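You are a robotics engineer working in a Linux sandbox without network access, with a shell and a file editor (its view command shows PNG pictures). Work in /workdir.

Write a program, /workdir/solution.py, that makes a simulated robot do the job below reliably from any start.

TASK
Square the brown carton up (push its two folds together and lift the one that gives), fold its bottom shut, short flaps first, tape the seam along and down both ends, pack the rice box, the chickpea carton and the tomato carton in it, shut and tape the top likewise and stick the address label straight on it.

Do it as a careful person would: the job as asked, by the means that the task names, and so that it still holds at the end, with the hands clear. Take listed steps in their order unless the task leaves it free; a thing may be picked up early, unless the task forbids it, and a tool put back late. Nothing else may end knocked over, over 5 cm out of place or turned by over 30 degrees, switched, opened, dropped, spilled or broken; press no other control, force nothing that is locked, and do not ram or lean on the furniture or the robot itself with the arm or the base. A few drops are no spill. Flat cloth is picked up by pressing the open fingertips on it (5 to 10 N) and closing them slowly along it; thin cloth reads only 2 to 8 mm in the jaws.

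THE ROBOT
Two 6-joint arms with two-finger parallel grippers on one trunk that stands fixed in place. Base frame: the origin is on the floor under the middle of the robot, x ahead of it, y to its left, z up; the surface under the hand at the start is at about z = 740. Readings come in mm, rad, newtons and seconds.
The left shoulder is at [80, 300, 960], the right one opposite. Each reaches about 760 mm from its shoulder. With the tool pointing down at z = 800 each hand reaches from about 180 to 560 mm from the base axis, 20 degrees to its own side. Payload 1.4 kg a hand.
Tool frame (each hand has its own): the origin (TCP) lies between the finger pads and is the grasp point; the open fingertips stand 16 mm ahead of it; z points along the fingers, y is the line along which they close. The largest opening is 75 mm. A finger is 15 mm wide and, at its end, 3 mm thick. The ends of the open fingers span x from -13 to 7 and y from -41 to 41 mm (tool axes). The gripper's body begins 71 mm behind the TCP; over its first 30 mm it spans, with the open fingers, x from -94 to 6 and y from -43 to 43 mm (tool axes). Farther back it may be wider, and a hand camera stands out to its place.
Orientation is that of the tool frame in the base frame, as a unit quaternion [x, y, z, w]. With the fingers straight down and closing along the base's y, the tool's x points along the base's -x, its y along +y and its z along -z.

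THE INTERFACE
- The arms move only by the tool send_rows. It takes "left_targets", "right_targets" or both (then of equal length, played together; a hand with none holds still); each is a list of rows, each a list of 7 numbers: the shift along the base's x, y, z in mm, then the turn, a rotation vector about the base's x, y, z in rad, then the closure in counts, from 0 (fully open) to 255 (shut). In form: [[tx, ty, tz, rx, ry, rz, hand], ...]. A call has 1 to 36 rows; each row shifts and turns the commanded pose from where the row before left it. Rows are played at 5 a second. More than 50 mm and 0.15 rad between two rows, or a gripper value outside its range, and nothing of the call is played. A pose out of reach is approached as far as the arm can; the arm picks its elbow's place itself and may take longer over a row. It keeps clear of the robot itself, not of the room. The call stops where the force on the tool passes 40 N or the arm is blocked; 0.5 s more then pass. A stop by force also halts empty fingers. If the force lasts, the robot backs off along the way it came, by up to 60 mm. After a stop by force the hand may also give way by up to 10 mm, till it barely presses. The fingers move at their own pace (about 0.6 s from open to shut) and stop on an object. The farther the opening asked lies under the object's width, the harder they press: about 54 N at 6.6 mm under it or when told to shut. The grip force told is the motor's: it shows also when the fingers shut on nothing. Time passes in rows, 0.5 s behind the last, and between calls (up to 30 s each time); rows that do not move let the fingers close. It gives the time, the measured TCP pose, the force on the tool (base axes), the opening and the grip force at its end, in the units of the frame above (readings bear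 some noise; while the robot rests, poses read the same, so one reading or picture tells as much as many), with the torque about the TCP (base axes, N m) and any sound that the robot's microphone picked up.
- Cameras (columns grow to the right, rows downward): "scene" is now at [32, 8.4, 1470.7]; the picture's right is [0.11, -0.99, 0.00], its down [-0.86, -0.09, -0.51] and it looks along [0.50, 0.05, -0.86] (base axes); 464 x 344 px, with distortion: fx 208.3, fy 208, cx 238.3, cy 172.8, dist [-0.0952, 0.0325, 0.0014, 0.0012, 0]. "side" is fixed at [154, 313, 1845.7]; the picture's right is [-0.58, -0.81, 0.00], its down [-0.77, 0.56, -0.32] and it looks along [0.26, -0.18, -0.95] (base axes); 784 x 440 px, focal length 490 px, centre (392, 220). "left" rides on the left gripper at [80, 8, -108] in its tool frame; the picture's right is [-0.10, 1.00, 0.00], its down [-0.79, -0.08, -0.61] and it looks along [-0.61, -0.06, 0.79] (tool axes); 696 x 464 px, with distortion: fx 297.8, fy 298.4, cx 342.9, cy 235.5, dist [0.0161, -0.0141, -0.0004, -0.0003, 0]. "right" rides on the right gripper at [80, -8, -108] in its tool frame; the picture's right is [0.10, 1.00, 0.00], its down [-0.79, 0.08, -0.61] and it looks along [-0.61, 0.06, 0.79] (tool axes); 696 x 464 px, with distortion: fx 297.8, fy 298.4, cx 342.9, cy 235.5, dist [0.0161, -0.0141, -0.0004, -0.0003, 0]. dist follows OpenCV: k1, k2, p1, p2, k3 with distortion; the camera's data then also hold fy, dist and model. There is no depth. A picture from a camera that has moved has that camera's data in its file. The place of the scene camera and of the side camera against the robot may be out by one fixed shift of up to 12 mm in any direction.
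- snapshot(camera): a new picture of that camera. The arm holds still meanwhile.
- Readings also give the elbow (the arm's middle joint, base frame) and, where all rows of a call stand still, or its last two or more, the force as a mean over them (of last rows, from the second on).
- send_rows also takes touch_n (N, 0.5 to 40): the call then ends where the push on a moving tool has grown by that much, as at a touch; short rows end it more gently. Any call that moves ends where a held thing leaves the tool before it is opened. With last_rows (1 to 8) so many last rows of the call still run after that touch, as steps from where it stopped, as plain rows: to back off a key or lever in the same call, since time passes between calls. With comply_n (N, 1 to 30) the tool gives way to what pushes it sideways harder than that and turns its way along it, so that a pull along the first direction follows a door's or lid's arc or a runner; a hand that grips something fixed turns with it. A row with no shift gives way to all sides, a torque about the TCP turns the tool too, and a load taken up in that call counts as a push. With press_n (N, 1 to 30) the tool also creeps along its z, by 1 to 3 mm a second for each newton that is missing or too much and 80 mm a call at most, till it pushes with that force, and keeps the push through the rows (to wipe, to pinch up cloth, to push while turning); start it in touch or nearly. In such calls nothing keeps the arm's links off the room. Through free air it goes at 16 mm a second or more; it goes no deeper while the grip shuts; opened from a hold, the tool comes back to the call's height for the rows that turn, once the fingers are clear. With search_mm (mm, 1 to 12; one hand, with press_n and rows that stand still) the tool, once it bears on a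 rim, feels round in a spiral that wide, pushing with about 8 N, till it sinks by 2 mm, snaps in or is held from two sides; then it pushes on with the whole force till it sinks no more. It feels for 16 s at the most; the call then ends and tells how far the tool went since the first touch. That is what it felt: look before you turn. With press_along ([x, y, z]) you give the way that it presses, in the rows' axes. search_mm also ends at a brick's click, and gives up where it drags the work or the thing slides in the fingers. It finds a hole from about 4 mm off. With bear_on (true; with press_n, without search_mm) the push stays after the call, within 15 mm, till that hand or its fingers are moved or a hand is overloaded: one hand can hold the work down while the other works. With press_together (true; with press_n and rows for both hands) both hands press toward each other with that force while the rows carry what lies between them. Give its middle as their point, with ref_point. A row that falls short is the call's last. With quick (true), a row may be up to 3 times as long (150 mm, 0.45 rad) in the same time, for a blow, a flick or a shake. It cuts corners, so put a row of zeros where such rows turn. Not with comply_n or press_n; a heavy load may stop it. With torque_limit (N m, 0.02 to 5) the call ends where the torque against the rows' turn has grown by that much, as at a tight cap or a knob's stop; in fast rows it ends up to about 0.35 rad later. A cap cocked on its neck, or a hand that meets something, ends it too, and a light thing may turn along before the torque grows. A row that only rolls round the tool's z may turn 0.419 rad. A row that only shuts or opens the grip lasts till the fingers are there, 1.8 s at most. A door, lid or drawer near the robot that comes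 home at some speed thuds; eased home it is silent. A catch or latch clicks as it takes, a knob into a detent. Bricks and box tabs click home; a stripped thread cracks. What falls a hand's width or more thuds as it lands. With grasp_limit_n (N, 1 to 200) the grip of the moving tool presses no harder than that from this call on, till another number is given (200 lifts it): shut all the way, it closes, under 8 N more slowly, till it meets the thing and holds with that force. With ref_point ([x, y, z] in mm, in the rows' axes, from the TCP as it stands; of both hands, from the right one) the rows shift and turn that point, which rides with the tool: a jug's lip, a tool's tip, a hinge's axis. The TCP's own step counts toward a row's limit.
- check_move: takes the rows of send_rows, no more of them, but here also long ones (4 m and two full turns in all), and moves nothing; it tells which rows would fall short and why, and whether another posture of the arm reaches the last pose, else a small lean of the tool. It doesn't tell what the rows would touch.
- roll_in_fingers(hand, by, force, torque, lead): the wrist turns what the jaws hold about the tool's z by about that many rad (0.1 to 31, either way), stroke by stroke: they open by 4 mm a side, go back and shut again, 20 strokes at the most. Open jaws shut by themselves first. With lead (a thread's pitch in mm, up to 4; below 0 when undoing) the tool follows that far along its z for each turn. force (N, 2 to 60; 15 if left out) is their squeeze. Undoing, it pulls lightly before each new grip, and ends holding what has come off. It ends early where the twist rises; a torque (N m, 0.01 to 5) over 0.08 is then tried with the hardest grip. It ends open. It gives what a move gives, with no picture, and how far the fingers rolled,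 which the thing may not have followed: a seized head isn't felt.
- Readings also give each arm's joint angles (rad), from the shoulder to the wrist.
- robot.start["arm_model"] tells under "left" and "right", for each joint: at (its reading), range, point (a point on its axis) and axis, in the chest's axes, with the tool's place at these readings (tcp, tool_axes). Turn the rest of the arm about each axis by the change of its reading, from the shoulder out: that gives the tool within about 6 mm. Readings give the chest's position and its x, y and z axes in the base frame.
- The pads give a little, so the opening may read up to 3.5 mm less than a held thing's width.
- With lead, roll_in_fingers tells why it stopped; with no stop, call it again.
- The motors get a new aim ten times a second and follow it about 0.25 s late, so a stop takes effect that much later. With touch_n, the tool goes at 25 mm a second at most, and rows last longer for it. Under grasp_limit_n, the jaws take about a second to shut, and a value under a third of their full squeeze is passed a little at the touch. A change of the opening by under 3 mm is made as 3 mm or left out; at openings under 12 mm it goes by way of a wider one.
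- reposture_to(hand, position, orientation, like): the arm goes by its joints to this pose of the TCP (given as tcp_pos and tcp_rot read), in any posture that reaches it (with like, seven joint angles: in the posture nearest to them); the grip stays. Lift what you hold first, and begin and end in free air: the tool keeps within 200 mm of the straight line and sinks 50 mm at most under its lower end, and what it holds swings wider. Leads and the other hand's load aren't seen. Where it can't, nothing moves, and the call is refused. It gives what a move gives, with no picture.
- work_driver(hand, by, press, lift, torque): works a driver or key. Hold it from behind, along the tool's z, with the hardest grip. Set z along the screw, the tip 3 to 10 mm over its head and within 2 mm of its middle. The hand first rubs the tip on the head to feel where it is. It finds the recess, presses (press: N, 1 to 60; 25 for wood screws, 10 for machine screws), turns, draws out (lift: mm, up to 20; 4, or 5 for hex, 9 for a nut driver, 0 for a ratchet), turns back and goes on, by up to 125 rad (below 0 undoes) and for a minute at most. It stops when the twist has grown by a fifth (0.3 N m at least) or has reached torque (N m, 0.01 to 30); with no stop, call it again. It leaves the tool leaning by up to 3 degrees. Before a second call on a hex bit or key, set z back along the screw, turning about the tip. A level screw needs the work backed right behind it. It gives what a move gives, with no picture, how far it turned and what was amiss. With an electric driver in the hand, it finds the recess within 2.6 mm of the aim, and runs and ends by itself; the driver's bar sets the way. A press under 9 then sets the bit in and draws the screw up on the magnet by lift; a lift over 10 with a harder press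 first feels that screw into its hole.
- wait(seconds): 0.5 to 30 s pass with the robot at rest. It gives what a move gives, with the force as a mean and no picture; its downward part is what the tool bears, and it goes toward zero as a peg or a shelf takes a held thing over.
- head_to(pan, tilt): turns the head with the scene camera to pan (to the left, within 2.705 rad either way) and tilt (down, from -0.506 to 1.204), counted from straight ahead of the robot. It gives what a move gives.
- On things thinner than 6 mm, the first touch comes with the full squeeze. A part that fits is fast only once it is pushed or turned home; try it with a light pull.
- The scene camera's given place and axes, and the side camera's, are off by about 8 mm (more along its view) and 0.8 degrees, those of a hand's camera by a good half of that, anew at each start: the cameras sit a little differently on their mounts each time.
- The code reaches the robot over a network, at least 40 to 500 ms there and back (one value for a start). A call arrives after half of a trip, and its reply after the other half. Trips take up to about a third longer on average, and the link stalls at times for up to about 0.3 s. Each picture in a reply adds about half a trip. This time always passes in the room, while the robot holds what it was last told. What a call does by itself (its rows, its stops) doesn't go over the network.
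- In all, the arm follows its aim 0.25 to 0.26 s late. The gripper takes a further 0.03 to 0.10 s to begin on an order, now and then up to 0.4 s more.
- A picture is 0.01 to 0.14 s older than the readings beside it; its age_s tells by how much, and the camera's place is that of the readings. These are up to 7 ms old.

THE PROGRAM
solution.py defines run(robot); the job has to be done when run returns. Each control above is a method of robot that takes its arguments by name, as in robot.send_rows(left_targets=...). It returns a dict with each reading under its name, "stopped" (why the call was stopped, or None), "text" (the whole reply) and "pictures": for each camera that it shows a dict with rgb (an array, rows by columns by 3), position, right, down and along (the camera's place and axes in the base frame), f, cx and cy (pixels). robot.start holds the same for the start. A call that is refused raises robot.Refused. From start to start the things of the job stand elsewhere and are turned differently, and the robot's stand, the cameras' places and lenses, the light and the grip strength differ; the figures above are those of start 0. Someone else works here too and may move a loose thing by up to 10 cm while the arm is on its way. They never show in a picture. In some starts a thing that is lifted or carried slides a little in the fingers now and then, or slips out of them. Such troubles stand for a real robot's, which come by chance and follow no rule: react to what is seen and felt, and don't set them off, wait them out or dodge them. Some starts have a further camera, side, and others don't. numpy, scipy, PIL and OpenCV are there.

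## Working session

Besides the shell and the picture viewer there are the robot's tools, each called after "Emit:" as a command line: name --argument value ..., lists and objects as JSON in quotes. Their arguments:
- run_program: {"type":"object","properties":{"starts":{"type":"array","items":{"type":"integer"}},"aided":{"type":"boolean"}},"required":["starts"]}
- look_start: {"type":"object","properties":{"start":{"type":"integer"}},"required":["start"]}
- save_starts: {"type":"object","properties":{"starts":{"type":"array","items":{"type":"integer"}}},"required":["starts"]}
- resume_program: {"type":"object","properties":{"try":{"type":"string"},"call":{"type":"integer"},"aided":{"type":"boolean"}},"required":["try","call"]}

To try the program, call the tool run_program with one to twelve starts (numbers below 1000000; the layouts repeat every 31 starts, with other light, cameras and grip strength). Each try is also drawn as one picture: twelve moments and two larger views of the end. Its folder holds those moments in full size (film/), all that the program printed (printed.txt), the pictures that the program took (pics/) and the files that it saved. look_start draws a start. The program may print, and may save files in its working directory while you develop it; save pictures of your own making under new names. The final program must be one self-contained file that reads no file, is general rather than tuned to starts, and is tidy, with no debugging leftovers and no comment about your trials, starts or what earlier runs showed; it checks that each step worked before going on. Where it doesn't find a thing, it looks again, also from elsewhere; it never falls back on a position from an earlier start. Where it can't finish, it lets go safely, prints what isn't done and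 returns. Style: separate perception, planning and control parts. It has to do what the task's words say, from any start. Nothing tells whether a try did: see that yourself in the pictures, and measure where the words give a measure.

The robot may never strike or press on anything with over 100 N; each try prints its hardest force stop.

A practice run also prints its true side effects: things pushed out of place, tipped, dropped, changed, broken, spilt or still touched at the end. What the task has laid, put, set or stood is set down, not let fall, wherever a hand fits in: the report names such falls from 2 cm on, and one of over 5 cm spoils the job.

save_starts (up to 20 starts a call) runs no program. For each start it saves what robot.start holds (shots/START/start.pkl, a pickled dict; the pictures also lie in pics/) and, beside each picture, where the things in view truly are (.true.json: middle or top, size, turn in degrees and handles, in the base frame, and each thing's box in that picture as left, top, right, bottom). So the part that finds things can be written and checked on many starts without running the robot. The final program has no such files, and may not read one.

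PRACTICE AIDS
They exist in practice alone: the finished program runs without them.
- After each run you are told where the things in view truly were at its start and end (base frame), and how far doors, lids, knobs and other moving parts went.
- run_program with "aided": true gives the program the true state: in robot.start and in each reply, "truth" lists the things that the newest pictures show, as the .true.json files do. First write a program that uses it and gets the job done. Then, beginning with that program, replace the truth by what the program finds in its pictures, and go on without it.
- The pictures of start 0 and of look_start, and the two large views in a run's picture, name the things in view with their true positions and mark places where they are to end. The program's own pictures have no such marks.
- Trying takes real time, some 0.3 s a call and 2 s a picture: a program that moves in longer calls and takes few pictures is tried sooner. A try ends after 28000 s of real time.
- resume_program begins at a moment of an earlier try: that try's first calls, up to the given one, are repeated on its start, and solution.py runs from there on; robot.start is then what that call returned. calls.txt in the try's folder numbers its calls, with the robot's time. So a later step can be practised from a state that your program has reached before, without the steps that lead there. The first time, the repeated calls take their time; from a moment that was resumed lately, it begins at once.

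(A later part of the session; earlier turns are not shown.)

Emit:
run_program --starts '[410,413,414,415,416,417,418,419,420,422,423,430]'

```text
start 410: the program ran to its end; ended at 1447 s after 619 calls; force stops 0; side effects: none; picture: runs/104_start410/film.png
truly, at the start (base frame, mm): brown carton middle [425.0, 41.0, 742.0], turned -62.0 degrees; rice box middle [390.0, 379.0, 760.0], turned 98.0 degrees; brown carton inside top [386.0, 20.0, 828.0], turned -62.0 degrees; chickpea carton middle [382.0, 233.0, 761.0], turned 11.0 degrees; tomato carton middle [361.0, -480.0, 759.0], turned -93.0 degrees; address label middle [583.0, 266.0, 815.0], turned -81.0 degrees; brown carton left bottom flap middle [329.0, 30.0, 749.0], turned to 0.0 degrees (shut 90.0, open 0.0); brown carton front bottom flap middle [342.0, -2.0, 742.0], turned to 0.0 degrees (shut 90.0, open 0.0); brown carton back bottom flap middle [421.0, -153.0, 752.0], turned to 0.0 degrees (shut 90.0, open 0.0); brown carton left wall middle [409.0, 72.0, 749.0], turned to 2.0 degrees (shut 90.0, open 0.0); brown carton back wall middle [504.0, -109.0, 752.0], turned to 178.0 degrees (shut 90.0, open 0.0); brown carton left top flap middle [488.0, 114.0, 749.0], turned to 0.0 degrees (shut 90.0, open 0.0); brown carton front top flap middle [508.0, 85.0, 742.0], turned to 0.0 degrees (shut 90.0, open 0.0); brown carton back top flap middle [587.0, -66.0, 752.0], turned to 0.0 degrees (shut 90.0, open 0.0); label feeder middle [609.0, 270.0, 777.0], turned -81.0 degrees; red tape gun middle [543.0, -302.0, 769.0], turned -1.0 degrees
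truly, at the end (base frame, mm): rice box middle [495.0, -111.0, 767.0], turned -94.0 degrees; brown carton inside top [454.0, -68.0, 748.0], turned -91.0 degrees; chickpea carton middle [419.0, -109.0, 768.0], turned -93.0 degrees; tomato carton middle [459.0, -132.0, 807.0], turned 90.0 degrees; address label middle [423.0, -74.0, 845.0], turned 176.0 degrees
truly, parts that move: brown carton left bottom flap turns from 90 (shut) to 0 (open) degrees: 0 at the start, 0 to 172 on the way, 90.8 at the end; brown carton front bottom flap turns from 90 (shut) to 0 (open) degrees: 0 at the start, -1.2 to 90.5 on the way, 90 at the end; brown carton back bottom flap turns from 90 (shut) to 0 (open) degrees: 0 at the start, 0 to 90.5 on the way, 90 at the end; brown carton left wall turns from 90 (shut) to 0 (open) degrees: 2 at the start, 2 to 135 on the way, 87.7 at the end; brown carton back wall turns from 90 (shut) to 0 (open) degrees: 178 at the start, 45 to 178 on the way, 92.3 at the end; brown carton left top flap turns from 90 (shut) to 0 (open) degrees: 0 at the start, -107.3 to 172 on the way, 95.9 at the end; brown carton front top flap turns from 90 (shut) to 0 (open) degrees: 0 at the start, -4.9 to 90.3 on the way, 89.7 at the end; brown carton back top flap turns from 90 (shut) to 0 (open) degrees: 0 at the start, -0.2 to 90.3 on the way, 89.8 at the end

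start 413: the program ran to its end; ended at 1213 s after 566 calls; force stops 0; side effects: none; picture: runs/104_start413/film.png
truly, at the start (base frame, mm): brown carton middle [368.0, 50.0, 742.0], turned -87.0 degrees; rice box middle [384.0, 401.0, 760.0], turned -133.0 degrees; brown carton inside top [324.0, 47.0, 828.0], turned -87.0 degrees; chickpea carton middle [351.0, 266.0, 761.0], turned 180.0 degrees; tomato carton middle [395.0, -460.0, 759.0], turned -93.0 degrees; address label middle [538.0, 325.0, 815.0], turned -73.0 degrees; brown carton back bottom flap middle [283.0, -125.0, 752.0], turned to 0.0 degrees (shut 90.0, open 0.0); brown carton back wall middle [376.0, -120.0, 752.0], turned to 178.0 degrees (shut 90.0, open 0.0); brown carton front bottom flap middle [275.0, 45.0, 742.0], turned to 0.0 degrees (shut 90.0, open 0.0); brown carton back top flap middle [470.0, -116.0, 752.0], turned to 0.0 degrees (shut 90.0, open 0.0); brown carton left bottom flap middle [277.0, 80.0, 749.0], turned to 0.0 degrees (shut 90.0, open 0.0); brown carton left wall middle [367.0, 85.0, 749.0], turned to 2.0 degrees (shut 90.0, open 0.0); brown carton front top flap middle [462.0, 54.0, 742.0], turned to 0.0 degrees (shut 90.0, open 0.0); brown carton left top flap middle [457.0, 89.0, 749.0], turned to 0.0 degrees (shut 90.0, open 0.0); red tape gun middle [421.0, -304.0, 769.0], turned -7.0 degrees; label feeder middle [563.0, 333.0, 777.0], turned -73.0 degrees
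truly, at the end (base frame, mm): rice box middle [493.0, -111.0, 767.0], turned 88.0 degrees; tomato carton middle [460.0, -100.0, 807.0], turned 92.0 degrees; address label middle [414.0, -59.0, 845.0], turned 180.0 degrees
truly, parts that move: brown carton back bottom flap turns from 90 (shut) to 0 (open) degrees: 0 at the start, 0 to 90.3 on the way, 90 at the end; brown carton back wall turns from 90 (shut) to 0 (open) degrees: 178 at the start, 45 to 178 on the way, 92.3 at the end; brown carton front bottom flap turns from 90 (shut) to 0 (open) degrees: 0 at the start, -1.5 to 90.3 on the way, 90 at the end; brown carton back top flap turns from 90 (shut) to 0 (open) degrees: 0 at the start, -0.2 to 90.3 on the way, 90 at the end; brown carton left bottom flap turns from 90 (shut) to 0 (open) degrees: 0 at the start, 0 to 172 on the way, 89.7 at the end; brown carton left wall turns from 90 (shut) to 0 (open) degrees: 2 at the start, 2 to 135 on the way, 87.7 at the end; brown carton front top flap turns from 90 (shut) to 0 (open) degrees: 0 at the start, -2.6 to 90.3 on the way, 90.1 at the end; brown carton left top flap turns from 90 (shut) to 0 (open) degrees: 0 at the start, -98.6 to 172 on the way, 94.2 at the end

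start 414: the program ran to its end; ended at 1268 s after 635 calls; force stops 0; side effects: none; picture: runs/104_start414/film.png
truly, at the start (base frame, mm): brown carton middle [470.0, 98.0, 742.0], turned -111.0 degrees; rice box middle [381.0, 443.0, 760.0], turned -113.0 degrees; brown carton inside top [428.0, 114.0, 828.0], turned -111.0 degrees; chickpea carton middle [451.0, 305.0, 761.0], turned -19.0 degrees; tomato carton middle [362.0, -436.0, 759.0], turned -179.0 degrees; address label middle [592.0, 394.0, 815.0], turned -65.0 degrees; brown carton back bottom flap middle [322.0, -28.0, 752.0], turned to 0.0 degrees (shut 90.0, open 0.0); brown carton right bottom flap middle [313.0, -62.0, 745.0], turned to -0.0 degrees (shut 90.0, open 0.0); brown carton back wall middle [410.0, -61.0, 752.0], turned to 178.0 degrees (shut 90.0, open 0.0); brown carton front bottom flap middle [382.0, 131.0, 742.0], turned to 0.0 degrees (shut 90.0, open 0.0); brown carton back top flap middle [498.0, -94.0, 752.0], turned to 0.0 degrees (shut 90.0, open 0.0); brown carton left bottom flap middle [398.0, 163.0, 749.0], turned to 0.0 degrees (shut 90.0, open 0.0); brown carton left wall middle [482.0, 131.0, 749.0], turned to 2.0 degrees (shut 90.0, open 0.0); brown carton front top flap middle [557.0, 66.0, 742.0], turned to 0.0 degrees (shut 90.0, open 0.0); brown carton left top flap middle [566.0, 100.0, 749.0], turned to 0.0 degrees (shut 90.0, open 0.0); red tape gun middle [493.0, -269.0, 769.0], turned -7.0 degrees
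truly, at the end (base frame, mm): rice box middle [503.0, -69.0, 767.0], turned 89.0 degrees; chickpea carton middle [417.0, -72.0, 768.0], turned -89.0 degrees; tomato carton middle [466.0, -83.0, 807.0], turned -89.0 degrees; address label middle [429.0, -25.0, 845.0], turned -177.0 degrees
truly, parts that move: brown carton back bottom flap turns from 90 (shut) to 0 (open) degrees: 0 at the start, -0.4 to 90.4 on the way, 90 at the end; brown carton right bottom flap turns from 90 (shut) to 0 (open) degrees: -0 at the start, -0 to 172 on the way, 89.7 at the end; brown carton back wall turns from 90 (shut) to 0 (open) degrees: 178 at the start, 45 to 178 on the way, 92.2 at the end; brown carton front bottom flap turns from 90 (shut) to 0 (open) degrees: 0 at the start, 0 to 90.4 on the way, 90 at the end; brown carton back top flap turns from 90 (shut) to 0 (open) degrees: 0 at the start, -0.2 to 90.3 on the way, 90 at the end; brown carton left bottom flap turns from 90 (shut) to 0 (open) degrees: 0 at the start, 0 to 172 on the way, 89.7 at the end; brown carton left wall turns from 90 (shut) to 0 (open) degrees: 2 at the start, 2 to 135 on the way, 87.8 at the end; brown carton front top flap turns from 90 (shut) to 0 (open) degrees: 0 at the start, -1.3 to 90.3 on the way, 90.1 at the end

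start 415: the program ran to its end; ended at 1077 s after 536 calls; force stops 0; side effects: none; picture: runs/104_start415/film.png
truly, at the start (base frame, mm): brown carton middle [454.0, 13.0, 742.0], turned -95.0 degrees; rice box middle [439.0, 341.0, 760.0], turned -151.0 degrees; brown carton inside top [410.0, 17.0, 828.0], turned -95.0 degrees; chickpea carton middle [449.0, 214.0, 761.0], turned -7.0 degrees; tomato carton middle [359.0, -538.0, 759.0], turned -109.0 degrees; address label middle [608.0, 245.0, 815.0], turned -110.0 degrees; brown carton left bottom flap middle [368.0, 56.0, 749.0], turned to 0.0 degrees (shut 90.0, open 0.0); brown carton back bottom flap middle [345.0, -147.0, 752.0], turned to 0.0 degrees (shut 90.0, open 0.0); brown carton front bottom flap middle [361.0, 22.0, 742.0], turned to 0.0 degrees (shut 90.0, open 0.0); brown carton left wall middle [457.0, 48.0, 749.0], turned to 2.0 degrees (shut 90.0, open 0.0); brown carton back wall middle [439.0, -156.0, 752.0], turned to 178.0 degrees (shut 90.0, open 0.0); brown carton left top flap middle [547.0, 40.0, 749.0], turned to 0.0 degrees (shut 90.0, open 0.0); label feeder middle [633.0, 236.0, 777.0], turned -110.0 degrees; brown carton front top flap middle [547.0, 5.0, 742.0], turned to 0.0 degrees (shut 90.0, open 0.0); brown carton back top flap middle [532.0, -164.0, 752.0], turned to 0.0 degrees (shut 90.0, open 0.0); red tape gun middle [483.0, -352.0, 769.0], turned 6.0 degrees
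truly, at the end (base frame, mm): rice box middle [516.0, -158.0, 767.0], turned 98.0 degrees; brown carton inside top [465.0, -108.0, 748.0], turned -85.0 degrees; chickpea carton middle [427.0, -154.0, 768.0], turned -84.0 degrees; tomato carton middle [471.0, -162.0, 807.0], turned -84.0 degrees; address label middle [432.0, -124.0, 845.0], turned -171.0 degrees
truly, parts that move: brown carton left bottom flap turns from 90 (shut) to 0 (open) degrees: 0 at the start, 0 to 172 on the way, 89.7 at the end; brown carton back bottom flap turns from 90 (shut) to 0 (open) degrees: 0 at the start, -2.9 to 90.4 on the way, 90 at the end; brown carton front bottom flap turns from 90 (shut) to 0 (open) degrees: 0 at the start, -0.1 to 90.4 on the way, 90 at the end; brown carton left wall turns from 90 (shut) to 0 (open) degrees: 2 at the start, 2 to 135 on the way, 87.8 at the end; brown carton back wall turns from 90 (shut) to 0 (open) degrees: 178 at the start, 45 to 178 on the way, 92.2 at the end; brown carton left top flap turns from 90 (shut) to 0 (open) degrees: 0 at the start, -105.5 to 172 on the way, 94.5 at the end; brown carton front top flap turns from 90 (shut) to 0 (open) degrees: 0 at the start, -2.7 to 90.3 on the way, 90.2 at the end; brown carton back top flap turns from 90 (shut) to 0 (open) degrees: 0 at the start, -3.5 to 90.3 on the way, 90.2 at the end

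start 416: the program ran to its end; ended at 1431 s after 596 calls; force stops 0; side effects: none; picture: runs/104_start416/film.png
truly, at the start (base frame, mm): brown carton middle [517.0, 27.0, 742.0], turned -90.0 degrees; rice box middle [477.0, 326.0, 760.0], turned -51.0 degrees; brown carton inside top [472.0, 27.0, 828.0], turned -90.0 degrees; chickpea carton middle [527.0, 207.0, 761.0], turned 175.0 degrees; tomato carton middle [520.0, -559.0, 759.0], turned 117.0 degrees; address label middle [734.0, 218.0, 815.0], turned -55.0 degrees; brown carton back bottom flap middle [422.0, -143.0, 752.0], turned to 0.0 degrees (shut 90.0, open 0.0); brown carton front bottom flap middle [423.0, 27.0, 742.0], turned to 0.0 degrees (shut 90.0, open 0.0); brown carton back wall middle [516.0, -143.0, 752.0], turned to 178.0 degrees (shut 90.0, open 0.0); brown carton left bottom flap middle [427.0, 62.0, 749.0], turned to 0.0 degrees (shut 90.0, open 0.0); brown carton left wall middle [517.0, 62.0, 749.0], turned to 2.0 degrees (shut 90.0, open 0.0); brown carton back top flap middle [610.0, -144.0, 752.0], turned to 0.0 degrees (shut 90.0, open 0.0); brown carton front top flap middle [611.0, 26.0, 742.0], turned to 0.0 degrees (shut 90.0, open 0.0); brown carton left top flap middle [607.0, 61.0, 749.0], turned to 0.0 degrees (shut 90.0, open 0.0); red tape gun middle [584.0, -359.0, 769.0], turned -11.0 degrees
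truly, at the end (base frame, mm): rice box middle [515.0, -148.0, 767.0], turned -84.0 degrees; brown carton inside top [469.0, -106.0, 748.0], turned -85.0 degrees; chickpea carton middle [432.0, -154.0, 768.0], turned 95.0 degrees; tomato carton middle [476.0, -173.0, 807.0], turned -82.0 degrees; address label middle [441.0, -117.0, 845.0], turned -172.0 degrees
truly, parts that move: brown carton back bottom flap turns from 90 (shut) to 0 (open) degrees: 0 at the start, -0.4 to 90.5 on the way, 90 at the end; brown carton front bottom flap turns from 90 (shut) to 0 (open) degrees: 0 at the start, 0 to 90.4 on the way, 90 at the end; brown carton back wall turns from 90 (shut) to 0 (open) degrees: 178 at the start, 45 to 178 on the way, 92.3 at the end; brown carton left bottom flap turns from 90 (shut) to 0 (open) degrees: 0 at the start, 0 to 172 on the way, 89.8 at the end; brown carton left wall turns from 90 (shut) to 0 (open) degrees: 2 at the start, 2 to 135 on the way, 87.7 at the end; brown carton back top flap turns from 90 (shut) to 0 (open) degrees: 0 at the start, -0.9 to 90.3 on the way, 89.7 at the end; brown carton front top flap turns from 90 (shut) to 0 (open) degrees: 0 at the start, -2.1 to 90.3 on the way, 90.1 at the end; brown carton left top flap turns from 90 (shut) to 0 (open) degrees: 0 at the start, -101.9 to 172 on the way, 95.8 at the end

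start 417: the program ran to its end; ended at 1315 s after 590 calls; force stops 0; side effects: none; picture: runs/104_start417/film.png
truly, at the start (base frame, mm): brown carton middle [457.0, 103.0, 742.0], turned -86.0 degrees; rice box middle [414.0, 457.0, 760.0], turned 92.0 degrees; brown carton inside top [412.0, 100.0, 828.0], turned -86.0 degrees; chickpea carton middle [366.0, 315.0, 761.0], turned -6.0 degrees; tomato carton middle [452.0, -457.0, 759.0], turned -31.0 degrees; address label middle [542.0, 345.0, 815.0], turned -61.0 degrees; brown carton back bottom flap middle [375.0, -73.0, 752.0], turned to 0.0 degrees (shut 90.0, open 0.0); brown carton left bottom flap middle [365.0, 132.0, 749.0], turned to 0.0 degrees (shut 90.0, open 0.0); brown carton front bottom flap middle [363.0, 97.0, 742.0], turned to 0.0 degrees (shut 90.0, open 0.0); brown carton left wall middle [454.0, 138.0, 749.0], turned to 2.0 degrees (shut 90.0, open 0.0); brown carton back wall middle [468.0, -66.0, 752.0], turned to 178.0 degrees (shut 90.0, open 0.0); brown carton left top flap middle [544.0, 144.0, 749.0], turned to 0.0 degrees (shut 90.0, open 0.0); label feeder middle [565.0, 358.0, 777.0], turned -61.0 degrees; brown carton front top flap middle [550.0, 110.0, 742.0], turned to 0.0 degrees (shut 90.0, open 0.0); brown carton back top flap middle [562.0, -60.0, 752.0], turned to 0.0 degrees (shut 90.0, open 0.0); red tape gun middle [555.0, -277.0, 769.0], turned -4.0 degrees
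truly, at the end (base frame, mm): rice box middle [497.0, -70.0, 767.0], turned -91.0 degrees; chickpea carton middle [417.0, -70.0, 768.0], turned -94.0 degrees; tomato carton middle [456.0, -63.0, 807.0], turned 90.0 degrees; address label middle [434.0, -30.0, 846.0], turned 178.0 degrees
truly, parts that move: brown carton back bottom flap turns from 90 (shut) to 0 (open) degrees: 0 at the start, -0.2 to 90.4 on the way, 90 at the end; brown carton left bottom flap turns from 90 (shut) to 0 (open) degrees: 0 at the start, 0 to 172 on the way, 89.7 at the end; brown carton front bottom flap turns from 90 (shut) to 0 (open) degrees: 0 at the start, -1.5 to 90.4 on the way, 90 at the end; brown carton left wall turns from 90 (shut) to 0 (open) degrees: 2 at the start, 2 to 135 on the way, 87.8 at the end; brown carton back wall turns from 90 (shut) to 0 (open) degrees: 178 at the start, 45 to 178 on the way, 92.2 at the end; brown carton left top flap turns from 90 (shut) to 0 (open) degrees: 0 at the start, -105.7 to 172 on the way, 95.1 at the end; brown carton front top flap turns from 90 (shut) to 0 (open) degrees: 0 at the start, -1.4 to 90.3 on the way, 89.7 at the end; brown carton back top flap turns from 90 (shut) to 0 (open) degrees: 0 at the start, -0.5 to 90.3 on the way, 89.9 at the end

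start 418: the program ran to its end; ended at 1241 s after 618 calls; force stops 0; side effects: none; picture: runs/104_start418/film.png
truly, at the start (base frame, mm): brown carton middle [518.0, 178.0, 742.0], turned -82.0 degrees; rice box middle [374.0, 452.0, 760.0], turned -170.0 degrees; brown carton inside top [474.0, 171.0, 828.0], turned -82.0 degrees; chickpea carton middle [414.0, 358.0, 761.0], turned -6.0 degrees; tomato carton middle [511.0, -324.0, 759.0], turned -173.0 degrees; address label middle [584.0, 454.0, 815.0], turned -101.0 degrees; brown carton back bottom flap middle [450.0, -4.0, 752.0], turned to 0.0 degrees (shut 90.0, open 0.0); brown carton right bottom flap middle [459.0, -38.0, 745.0], turned to -0.0 degrees (shut 90.0, open 0.0); brown carton left bottom flap middle [424.0, 199.0, 749.0], turned to 0.0 degrees (shut 90.0, open 0.0); brown carton front bottom flap middle [425.0, 164.0, 742.0], turned to 0.0 degrees (shut 90.0, open 0.0); brown carton left wall middle [513.0, 213.0, 749.0], turned to 2.0 degrees (shut 90.0, open 0.0); brown carton back wall middle [543.0, 10.0, 752.0], turned to 178.0 degrees (shut 90.0, open 0.0); label feeder middle [610.0, 450.0, 777.0], turned -101.0 degrees; red tape gun middle [522.0, -190.0, 769.0], turned 8.0 degrees; brown carton left top flap middle [602.0, 226.0, 749.0], turned to 0.0 degrees (shut 90.0, open 0.0); brown carton front top flap middle [611.0, 192.0, 742.0], turned to 0.0 degrees (shut 90.0, open 0.0)
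truly, at the end (base frame, mm): rice box middle [497.0, -4.0, 767.0], turned 91.0 degrees; brown carton inside top [458.0, 50.0, 748.0], turned -92.0 degrees; chickpea carton middle [417.0, 1.0, 768.0], turned -90.0 degrees; tomato carton middle [461.0, -8.0, 807.0], turned -93.0 degrees; address label middle [422.0, 39.0, 845.0], turned -178.0 degrees
truly, parts that move: brown carton back bottom flap turns from 90 (shut) to 0 (open) degrees: 0 at the start, 0 to 90.4 on the way, 90 at the end; brown carton right bottom flap turns from 90 (shut) to 0 (open) degrees: -0 at the start, -0 to 172 on the way, 89.7 at the end; brown carton left bottom flap turns from 90 (shut) to 0 (open) degrees: 0 at the start, 0 to 172 on the way, 89.7 at the end; brown carton front bottom flap turns from 90 (shut) to 0 (open) degrees: 0 at the start, 0 to 90.4 on the way, 90 at the end; brown carton left wall turns from 90 (shut) to 0 (open) degrees: 2 at the start, 2 to 135 on the way, 87.7 at the end; brown carton back wall turns from 90 (shut) to 0 (open) degrees: 178 at the start, 45 to 178 on the way, 92.3 at the end; brown carton left top flap turns from 90 (shut) to 0 (open) degrees: 0 at the start, -100.1 to 165.7 on the way, 89.9 at the end; brown carton front top flap turns from 90 (shut) to 0 (open) degrees: 0 at the start, -1.3 to 90.3 on the way, 90.1 at the end

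start 419: the program ran to its end; ended at 509 s after 228 calls; force stops 0; side effects: none; picture: runs/104_start419/film.png
truly, at the start (base frame, mm): brown carton middle [364.0, 56.0, 742.0], turned -79.0 degrees; rice box middle [329.0, 274.0, 760.0], turned -136.0 degrees; brown carton inside top [320.0, 47.0, 828.0], turned -79.0 degrees; chickpea carton middle [459.0, 298.0, 761.0], turned 107.0 degrees; tomato carton middle [357.0, -562.0, 759.0], turned 72.0 degrees; address label middle [577.0, 229.0, 815.0], turned -101.0 degrees; brown carton back bottom flap middle [305.0, -129.0, 752.0], turned to 0.0 degrees (shut 90.0, open 0.0); brown carton back wall middle [397.0, -111.0, 752.0], turned to 178.0 degrees (shut 90.0, open 0.0); brown carton left wall middle [357.0, 90.0, 749.0], turned to 2.0 degrees (shut 90.0, open 0.0); brown carton left top flap middle [445.0, 108.0, 749.0], turned to 0.0 degrees (shut 90.0, open 0.0); brown carton left bottom flap middle [269.0, 72.0, 749.0], turned to 0.0 degrees (shut 90.0, open 0.0); brown carton front top flap middle [456.0, 74.0, 742.0], turned to 0.0 degrees (shut 90.0, open 0.0); brown carton front bottom flap middle [272.0, 37.0, 742.0], turned to 0.0 degrees (shut 90.0, open 0.0); brown carton back top flap middle [489.0, -92.0, 752.0], turned to 0.0 degrees (shut 90.0, open 0.0); label feeder middle [603.0, 224.0, 777.0], turned -101.0 degrees; red tape gun middle [443.0, -368.0, 769.0], turned -2.0 degrees
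truly, at the end (base frame, mm): brown carton middle [361.0, -120.0, 876.0], turned -81.0 degrees; rice box middle [329.0, 274.0, 760.0], turned -136.0 degrees; chickpea carton middle [539.0, 395.0, 761.0], turned 104.0 degrees; tomato carton middle [357.0, -562.0, 759.0], turned 72.0 degrees; address label middle [577.0, 229.0, 815.0], turned -101.0 degrees; red tape gun middle [458.0, -374.0, 769.0], turned -4.0 degrees
truly, parts that move: brown carton back bottom flap turns from 90 (shut) to 0 (open) degrees: 0 at the start, -1.2 to 90.5 on the way, 50.1 at the end; brown carton back wall turns from 90 (shut) to 0 (open) degrees: 178 at the start, 45 to 178 on the way, 92.3 at the end; brown carton left wall turns from 90 (shut) to 0 (open) degrees: 2 at the start, 2 to 135 on the way, 87.7 at the end; brown carton left top flap turns from 90 (shut) to 0 (open) degrees: 0 at the start, 0 to 12.6 on the way, 1.1 at the end; brown carton left bottom flap turns from 90 (shut) to 0 (open) degrees: 0 at the start, 0 to 172 on the way, 94.1 at the end; brown carton front top flap turns from 90 (shut) to 0 (open) degrees: 0 at the start, -1 to 1.6 on the way, 1.4 at the end; brown carton front bottom flap turns from 90 (shut) to 0 (open) degrees: 0 at the start, 0 to 90.4 on the way, 53.2 at the end; brown carton back top flap turns from 90 (shut) to 0 (open) degrees: 0 at the start, -7.9 to 5 on the way, 1.4 at the end
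Not done: tape the bottom; turn the carton over; spread the short top flaps; pack the rice box; pack the chickpea carton; pack the tomato carton; shut the top; tape the top; stick the label on (matmul: Input operand 1 has a mismatch in its core dimension 0, with gufunc signature (n?,k),(k,m?)->(n?,m?) (size 24 is different from 8)).

start 420: the program ran to its end; ended at 534 s after 260 calls; force stops 0; side effects: none; picture: runs/104_start420/film.png
truly, at the start (base frame, mm): brown carton middle [431.0, 8.0, 742.0], turned -93.0 degrees; rice box middle [438.0, 331.0, 760.0], turned 9.0 degrees; brown carton inside top [386.0, 10.0, 828.0], turned -93.0 degrees; chickpea carton middle [378.0, 179.0, 761.0], turned -3.0 degrees; tomato carton middle [423.0, -521.0, 759.0], turned -170.0 degrees; address label middle [618.0, 220.0, 815.0], turned -95.0 degrees; brown carton left bottom flap middle [343.0, 48.0, 749.0], turned to 0.0 degrees (shut 90.0, open 0.0); brown carton left wall middle [433.0, 43.0, 749.0], turned to 2.0 degrees (shut 90.0, open 0.0); brown carton back bottom flap middle [328.0, -156.0, 752.0], turned to 0.0 degrees (shut 90.0, open 0.0); brown carton front bottom flap middle [337.0, 13.0, 742.0], turned to 0.0 degrees (shut 90.0, open 0.0); brown carton left top flap middle [523.0, 38.0, 749.0], turned to 0.0 degrees (shut 90.0, open 0.0); brown carton back wall middle [422.0, -162.0, 752.0], turned to 178.0 degrees (shut 90.0, open 0.0); brown carton front top flap middle [525.0, 3.0, 742.0], turned to 0.0 degrees (shut 90.0, open 0.0); label feeder middle [643.0, 218.0, 777.0], turned -95.0 degrees; brown carton back top flap middle [515.0, -167.0, 752.0], turned to 0.0 degrees (shut 90.0, open 0.0); red tape gun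 middle [471.0, -356.0, 769.0], turned 12.0 degrees
truly, at the end (base frame, mm): brown carton middle [368.0, -115.0, 876.0], turned -84.0 degrees; rice box middle [539.0, 423.0, 760.0], turned -1.0 degrees; brown carton inside top [455.0, -105.0, 921.0], turned -84.0 degrees; chickpea carton middle [358.0, 418.0, 761.0], turned 0.0 degrees; tomato carton middle [423.0, -521.0, 759.0], turned -170.0 degrees; address label middle [618.0, 221.0, 815.0], turned -95.0 degrees
truly, parts that move: brown carton left bottom flap turns from 90 (shut) to 0 (open) degrees: 0 at the start, 0 to 172 on the way, 92.6 at the end; brown carton left wall turns from 90 (shut) to 0 (open) degrees: 2 at the start, 2 to 135 on the way, 87.7 at the end; brown carton back bottom flap turns from 90 (shut) to 0 (open) degrees: 0 at the start, 0 to 90.4 on the way, 90.4 at the end; brown carton front bottom flap turns from 90 (shut) to 0 (open) degrees: 0 at the start, -0.8 to 90.4 on the way, 90.3 at the end; brown carton left top flap turns from 90 (shut) to 0 (open) degrees: 0 at the start, 0 to 17.8 on the way, 5.2 at the end; brown carton back wall turns from 90 (shut) to 0 (open) degrees: 178 at the start, 45 to 178 on the way, 92.3 at the end; brown carton front top flap turns from 90 (shut) to 0 (open) degrees: 0 at the start, -0.4 to 2.2 on the way, 0.4 at the end; brown carton back top flap turns from 90 (shut) to 0 (open) degrees: 0 at the start, -11.9 to 2.3 on the way, 1 at the end
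Not done: tape the bottom; turn the carton over; spread the short top flaps; pack the rice box; pack the chickpea carton; pack the tomato carton; shut the top; tape the top; stick the label on (no way found for fetching).
Not done: put the tape gun back (no way found for fetching).

start 422: the program ran to its end; ended at 1260 s after 550 calls; force stops 0; side effects: none; picture: runs/104_start422/film.png
truly, at the start (base frame, mm): brown carton middle [465.0, 7.0, 742.0], turned -90.0 degrees; rice box middle [364.0, 353.0, 760.0], turned -29.0 degrees; brown carton inside top [420.0, 7.0, 828.0], turned -90.0 degrees; chickpea carton middle [410.0, 175.0, 761.0], turned 12.0 degrees; tomato carton middle [390.0, -547.0, 759.0], turned -129.0 degrees; address label middle [570.0, 258.0, 815.0], turned -90.0 degrees; brown carton left bottom flap middle [375.0, 43.0, 749.0], turned to 0.0 degrees (shut 90.0, open 0.0); brown carton left wall middle [465.0, 43.0, 749.0], turned to 2.0 degrees (shut 90.0, open 0.0); brown carton back bottom flap middle [371.0, -162.0, 752.0], turned to 0.0 degrees (shut 90.0, open 0.0); brown carton front bottom flap middle [371.0, 7.0, 742.0], turned to 0.0 degrees (shut 90.0, open 0.0); label feeder middle [596.0, 257.0, 777.0], turned -90.0 degrees; brown carton back wall middle [465.0, -162.0, 752.0], turned to 178.0 degrees (shut 90.0, open 0.0); brown carton left top flap middle [555.0, 43.0, 749.0], turned to 0.0 degrees (shut 90.0, open 0.0); brown carton front top flap middle [559.0, 7.0, 742.0], turned to 0.0 degrees (shut 90.0, open 0.0); brown carton back top flap middle [559.0, -162.0, 752.0], turned to 0.0 degrees (shut 90.0, open 0.0)
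truly, at the end (base frame, mm): brown carton inside top [460.0, -107.0, 748.0], turned -86.0 degrees; chickpea carton middle [425.0, -153.0, 768.0], turned -87.0 degrees; tomato carton middle [471.0, -155.0, 807.0], turned -83.0 degrees; address label middle [427.0, -116.0, 845.0], turned -177.0 degrees
truly, parts that move: brown carton left bottom flap turns from 90 (shut) to 0 (open) degrees: 0 at the start, 0 to 172 on the way, 90.2 at the end; brown carton left wall turns from 90 (shut) to 0 (open) degrees: 2 at the start, 2 to 135 on the way, 87.7 at the end; brown carton back bottom flap turns from 90 (shut) to 0 (open) degrees: 0 at the start, -0.2 to 90.4 on the way, 90 at the end; brown carton front bottom flap turns from 90 (shut) to 0 (open) degrees: 0 at the start, -1.5 to 90.4 on the way, 90 at the end; brown carton back wall turns from 90 (shut) to 0 (open) degrees: 178 at the start, 45 to 178 on the way, 92.3 at the end; brown carton left top flap turns from 90 (shut) to 0 (open) degrees: 0 at the start, -105.7 to 172 on the way, 95.5 at the end; brown carton front top flap turns from 90 (shut) to 0 (open) degrees: 0 at the start, -4.4 to 90.3 on the way, 89.9 at the end; brown carton back top flap turns from 90 (shut) to 0 (open) degrees: 0 at the start, -2.8 to 90.3 on the way, 90 at the end

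start 423: the program ran to its end; ended at 1199 s after 606 calls; force stops 0; side effects: none; picture: runs/104_start423/film.png
truly, at the start (base frame, mm): brown carton middle [498.0, -26.0, 742.0], turned -85.0 degrees; rice box middle [381.0, 338.0, 760.0], turned 3.0 degrees; brown carton inside top [454.0, -30.0, 828.0], turned -85.0 degrees; chickpea carton middle [424.0, 209.0, 761.0], turned 163.0 degrees; tomato carton middle [335.0, -531.0, 759.0], turned 114.0 degrees; address label middle [658.0, 221.0, 815.0], turned -88.0 degrees; brown carton back bottom flap middle [419.0, -203.0, 752.0], turned to 0.0 degrees (shut 90.0, open 0.0); brown carton front bottom flap middle [405.0, -34.0, 742.0], turned to 0.0 degrees (shut 90.0, open 0.0); brown carton left bottom flap middle [406.0, 2.0, 749.0], turned to 0.0 degrees (shut 90.0, open 0.0); brown carton back wall middle [512.0, -195.0, 752.0], turned to 178.0 degrees (shut 90.0, open 0.0); brown carton left wall middle [496.0, 9.0, 749.0], turned to 2.0 degrees (shut 90.0, open 0.0); brown carton back top flap middle [606.0, -188.0, 752.0], turned to 0.0 degrees (shut 90.0, open 0.0); brown carton front top flap middle [592.0, -19.0, 742.0], turned to 0.0 degrees (shut 90.0, open 0.0); brown carton left top flap middle [585.0, 16.0, 749.0], turned to 0.0 degrees (shut 90.0, open 0.0); red tape gun middle [556.0, -405.0, 769.0], turned 7.0 degrees
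truly, at the end (base frame, mm): brown carton middle [550.0, -100.0, 792.0], turned -86.0 degrees; rice box middle [508.0, -144.0, 767.0], turned -86.0 degrees; brown carton inside top [463.0, -106.0, 748.0], turned -86.0 degrees; chickpea carton middle [426.0, -148.0, 768.0], turned 95.0 degrees; tomato carton middle [471.0, -170.0, 807.0], turned -88.0 degrees; address label middle [658.0, 221.0, 815.0], turned -88.0 degrees
truly, parts that move: brown carton back bottom flap turns from 90 (shut) to 0 (open) degrees: 0 at the start, -2.3 to 90.5 on the way, 90 at the end; brown carton front bottom flap turns from 90 (shut) to 0 (open) degrees: 0 at the start, 0 to 90.4 on the way, 90 at the end; brown carton left bottom flap turns from 90 (shut) to 0 (open) degrees: 0 at the start, 0 to 172 on the way, 89.7 at the end; brown carton back wall turns from 90 (shut) to 0 (open) degrees: 178 at the start, 45 to 178 on the way, 92.2 at the end; brown carton left wall turns from 90 (shut) to 0 (open) degrees: 2 at the start, 2 to 135 on the way, 87.8 at the end; brown carton back top flap turns from 90 (shut) to 0 (open) degrees: 0 at the start, -4.6 to 90.3 on the way, 90 at the end; brown carton front top flap turns from 90 (shut) to 0 (open) degrees: 0 at the start, -2.9 to 90.3 on the way, 90.3 at the end; brown carton left top flap turns from 90 (shut) to 0 (open) degrees: 0 at the start, -104.6 to 172 on the way, 95 at the end
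Not done: tape the top; stick the label on (the tape gun is not to be seen).
Not done: put the tape gun back (the tape gun is not to be seen).

start 430: the program ran to its end; ended at 590 s after 296 calls; force stops 0; side effects: none; picture: runs/104_start430/film.png
truly, at the start (base frame, mm): brown carton middle [445.0, 70.0, 742.0], turned -96.0 degrees; rice box middle [494.0, 433.0, 760.0], turned -75.0 degrees; brown carton inside top [400.0, 74.0, 828.0], turned -96.0 degrees; chickpea carton middle [436.0, 277.0, 761.0], turned -101.0 degrees; tomato carton middle [357.0, -454.0, 759.0], turned -117.0 degrees; address label middle [571.0, 268.0, 815.0], turned -101.0 degrees; brown carton back bottom flap middle [335.0, -90.0, 752.0], turned to 0.0 degrees (shut 90.0, open 0.0); brown carton back wall middle [428.0, -99.0, 752.0], turned to 178.0 degrees (shut 90.0, open 0.0); brown carton front bottom flap middle [351.0, 79.0, 742.0], turned to 0.0 degrees (shut 90.0, open 0.0); brown carton left bottom flap middle [358.0, 114.0, 749.0], turned to 0.0 degrees (shut 90.0, open 0.0); brown carton left wall middle [448.0, 105.0, 749.0], turned to 2.0 degrees (shut 90.0, open 0.0); brown carton back top flap middle [521.0, -108.0, 752.0], turned to 0.0 degrees (shut 90.0, open 0.0); brown carton front top flap middle [538.0, 61.0, 742.0], turned to 0.0 degrees (shut 90.0, open 0.0); brown carton left top flap middle [537.0, 96.0, 749.0], turned to 0.0 degrees (shut 90.0, open 0.0); red tape gun middle [500.0, -306.0, 769.0], turned -1.0 degrees
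truly, at the end (base frame, mm): brown carton middle [361.0, -65.0, 876.0], turned -88.0 degrees; rice box middle [494.0, 433.0, 760.0], turned -75.0 degrees; brown carton inside top [448.0, -62.0, 921.0], turned -88.0 degrees; chickpea carton middle [340.0, 304.0, 761.0], turned -105.0 degrees; tomato carton middle [357.0, -454.0, 759.0], turned -117.0 degrees; address label middle [571.0, 268.0, 815.0], turned -101.0 degrees
truly, parts that move: brown carton back bottom flap turns from 90 (shut) to 0 (open) degrees: 0 at the start, -3.8 to 90.5 on the way, 90.4 at the end; brown carton back wall turns from 90 (shut) to 0 (open) degrees: 178 at the start, 45 to 178 on the way, 92.3 at the end; brown carton front bottom flap turns from 90 (shut) to 0 (open) degrees: 0 at the start, 0 to 90.4 on the way, 90.3 at the end; brown carton left bottom flap turns from 90 (shut) to 0 (open) degrees: 0 at the start, 0 to 172 on the way, 94 at the end; brown carton left wall turns from 90 (shut) to 0 (open) degrees: 2 at the start, 2 to 135 on the way, 87.7 at the end; brown carton back top flap turns from 90 (shut) to 0 (open) degrees: 0 at the start, -1.7 to 9.3 on the way, 1.2 at the end; brown carton front top flap turns from 90 (shut) to 0 (open) degrees: 0 at the start, -5 to 3.3 on the way, -0.2 at the end; brown carton left top flap turns from 90 (shut) to 0 (open) degrees: 0 at the start, 0 to 4.4 on the way, 0.9 at the end
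Not done: tape the bottom; turn the carton over; spread the short top flaps; pack the rice box; pack the chickpea carton; pack the tomato carton; shut the top; tape the top; stick the label on (the tape gun is not to be seen).
Not done: put the tape gun back (the tape gun is not to be seen).
```

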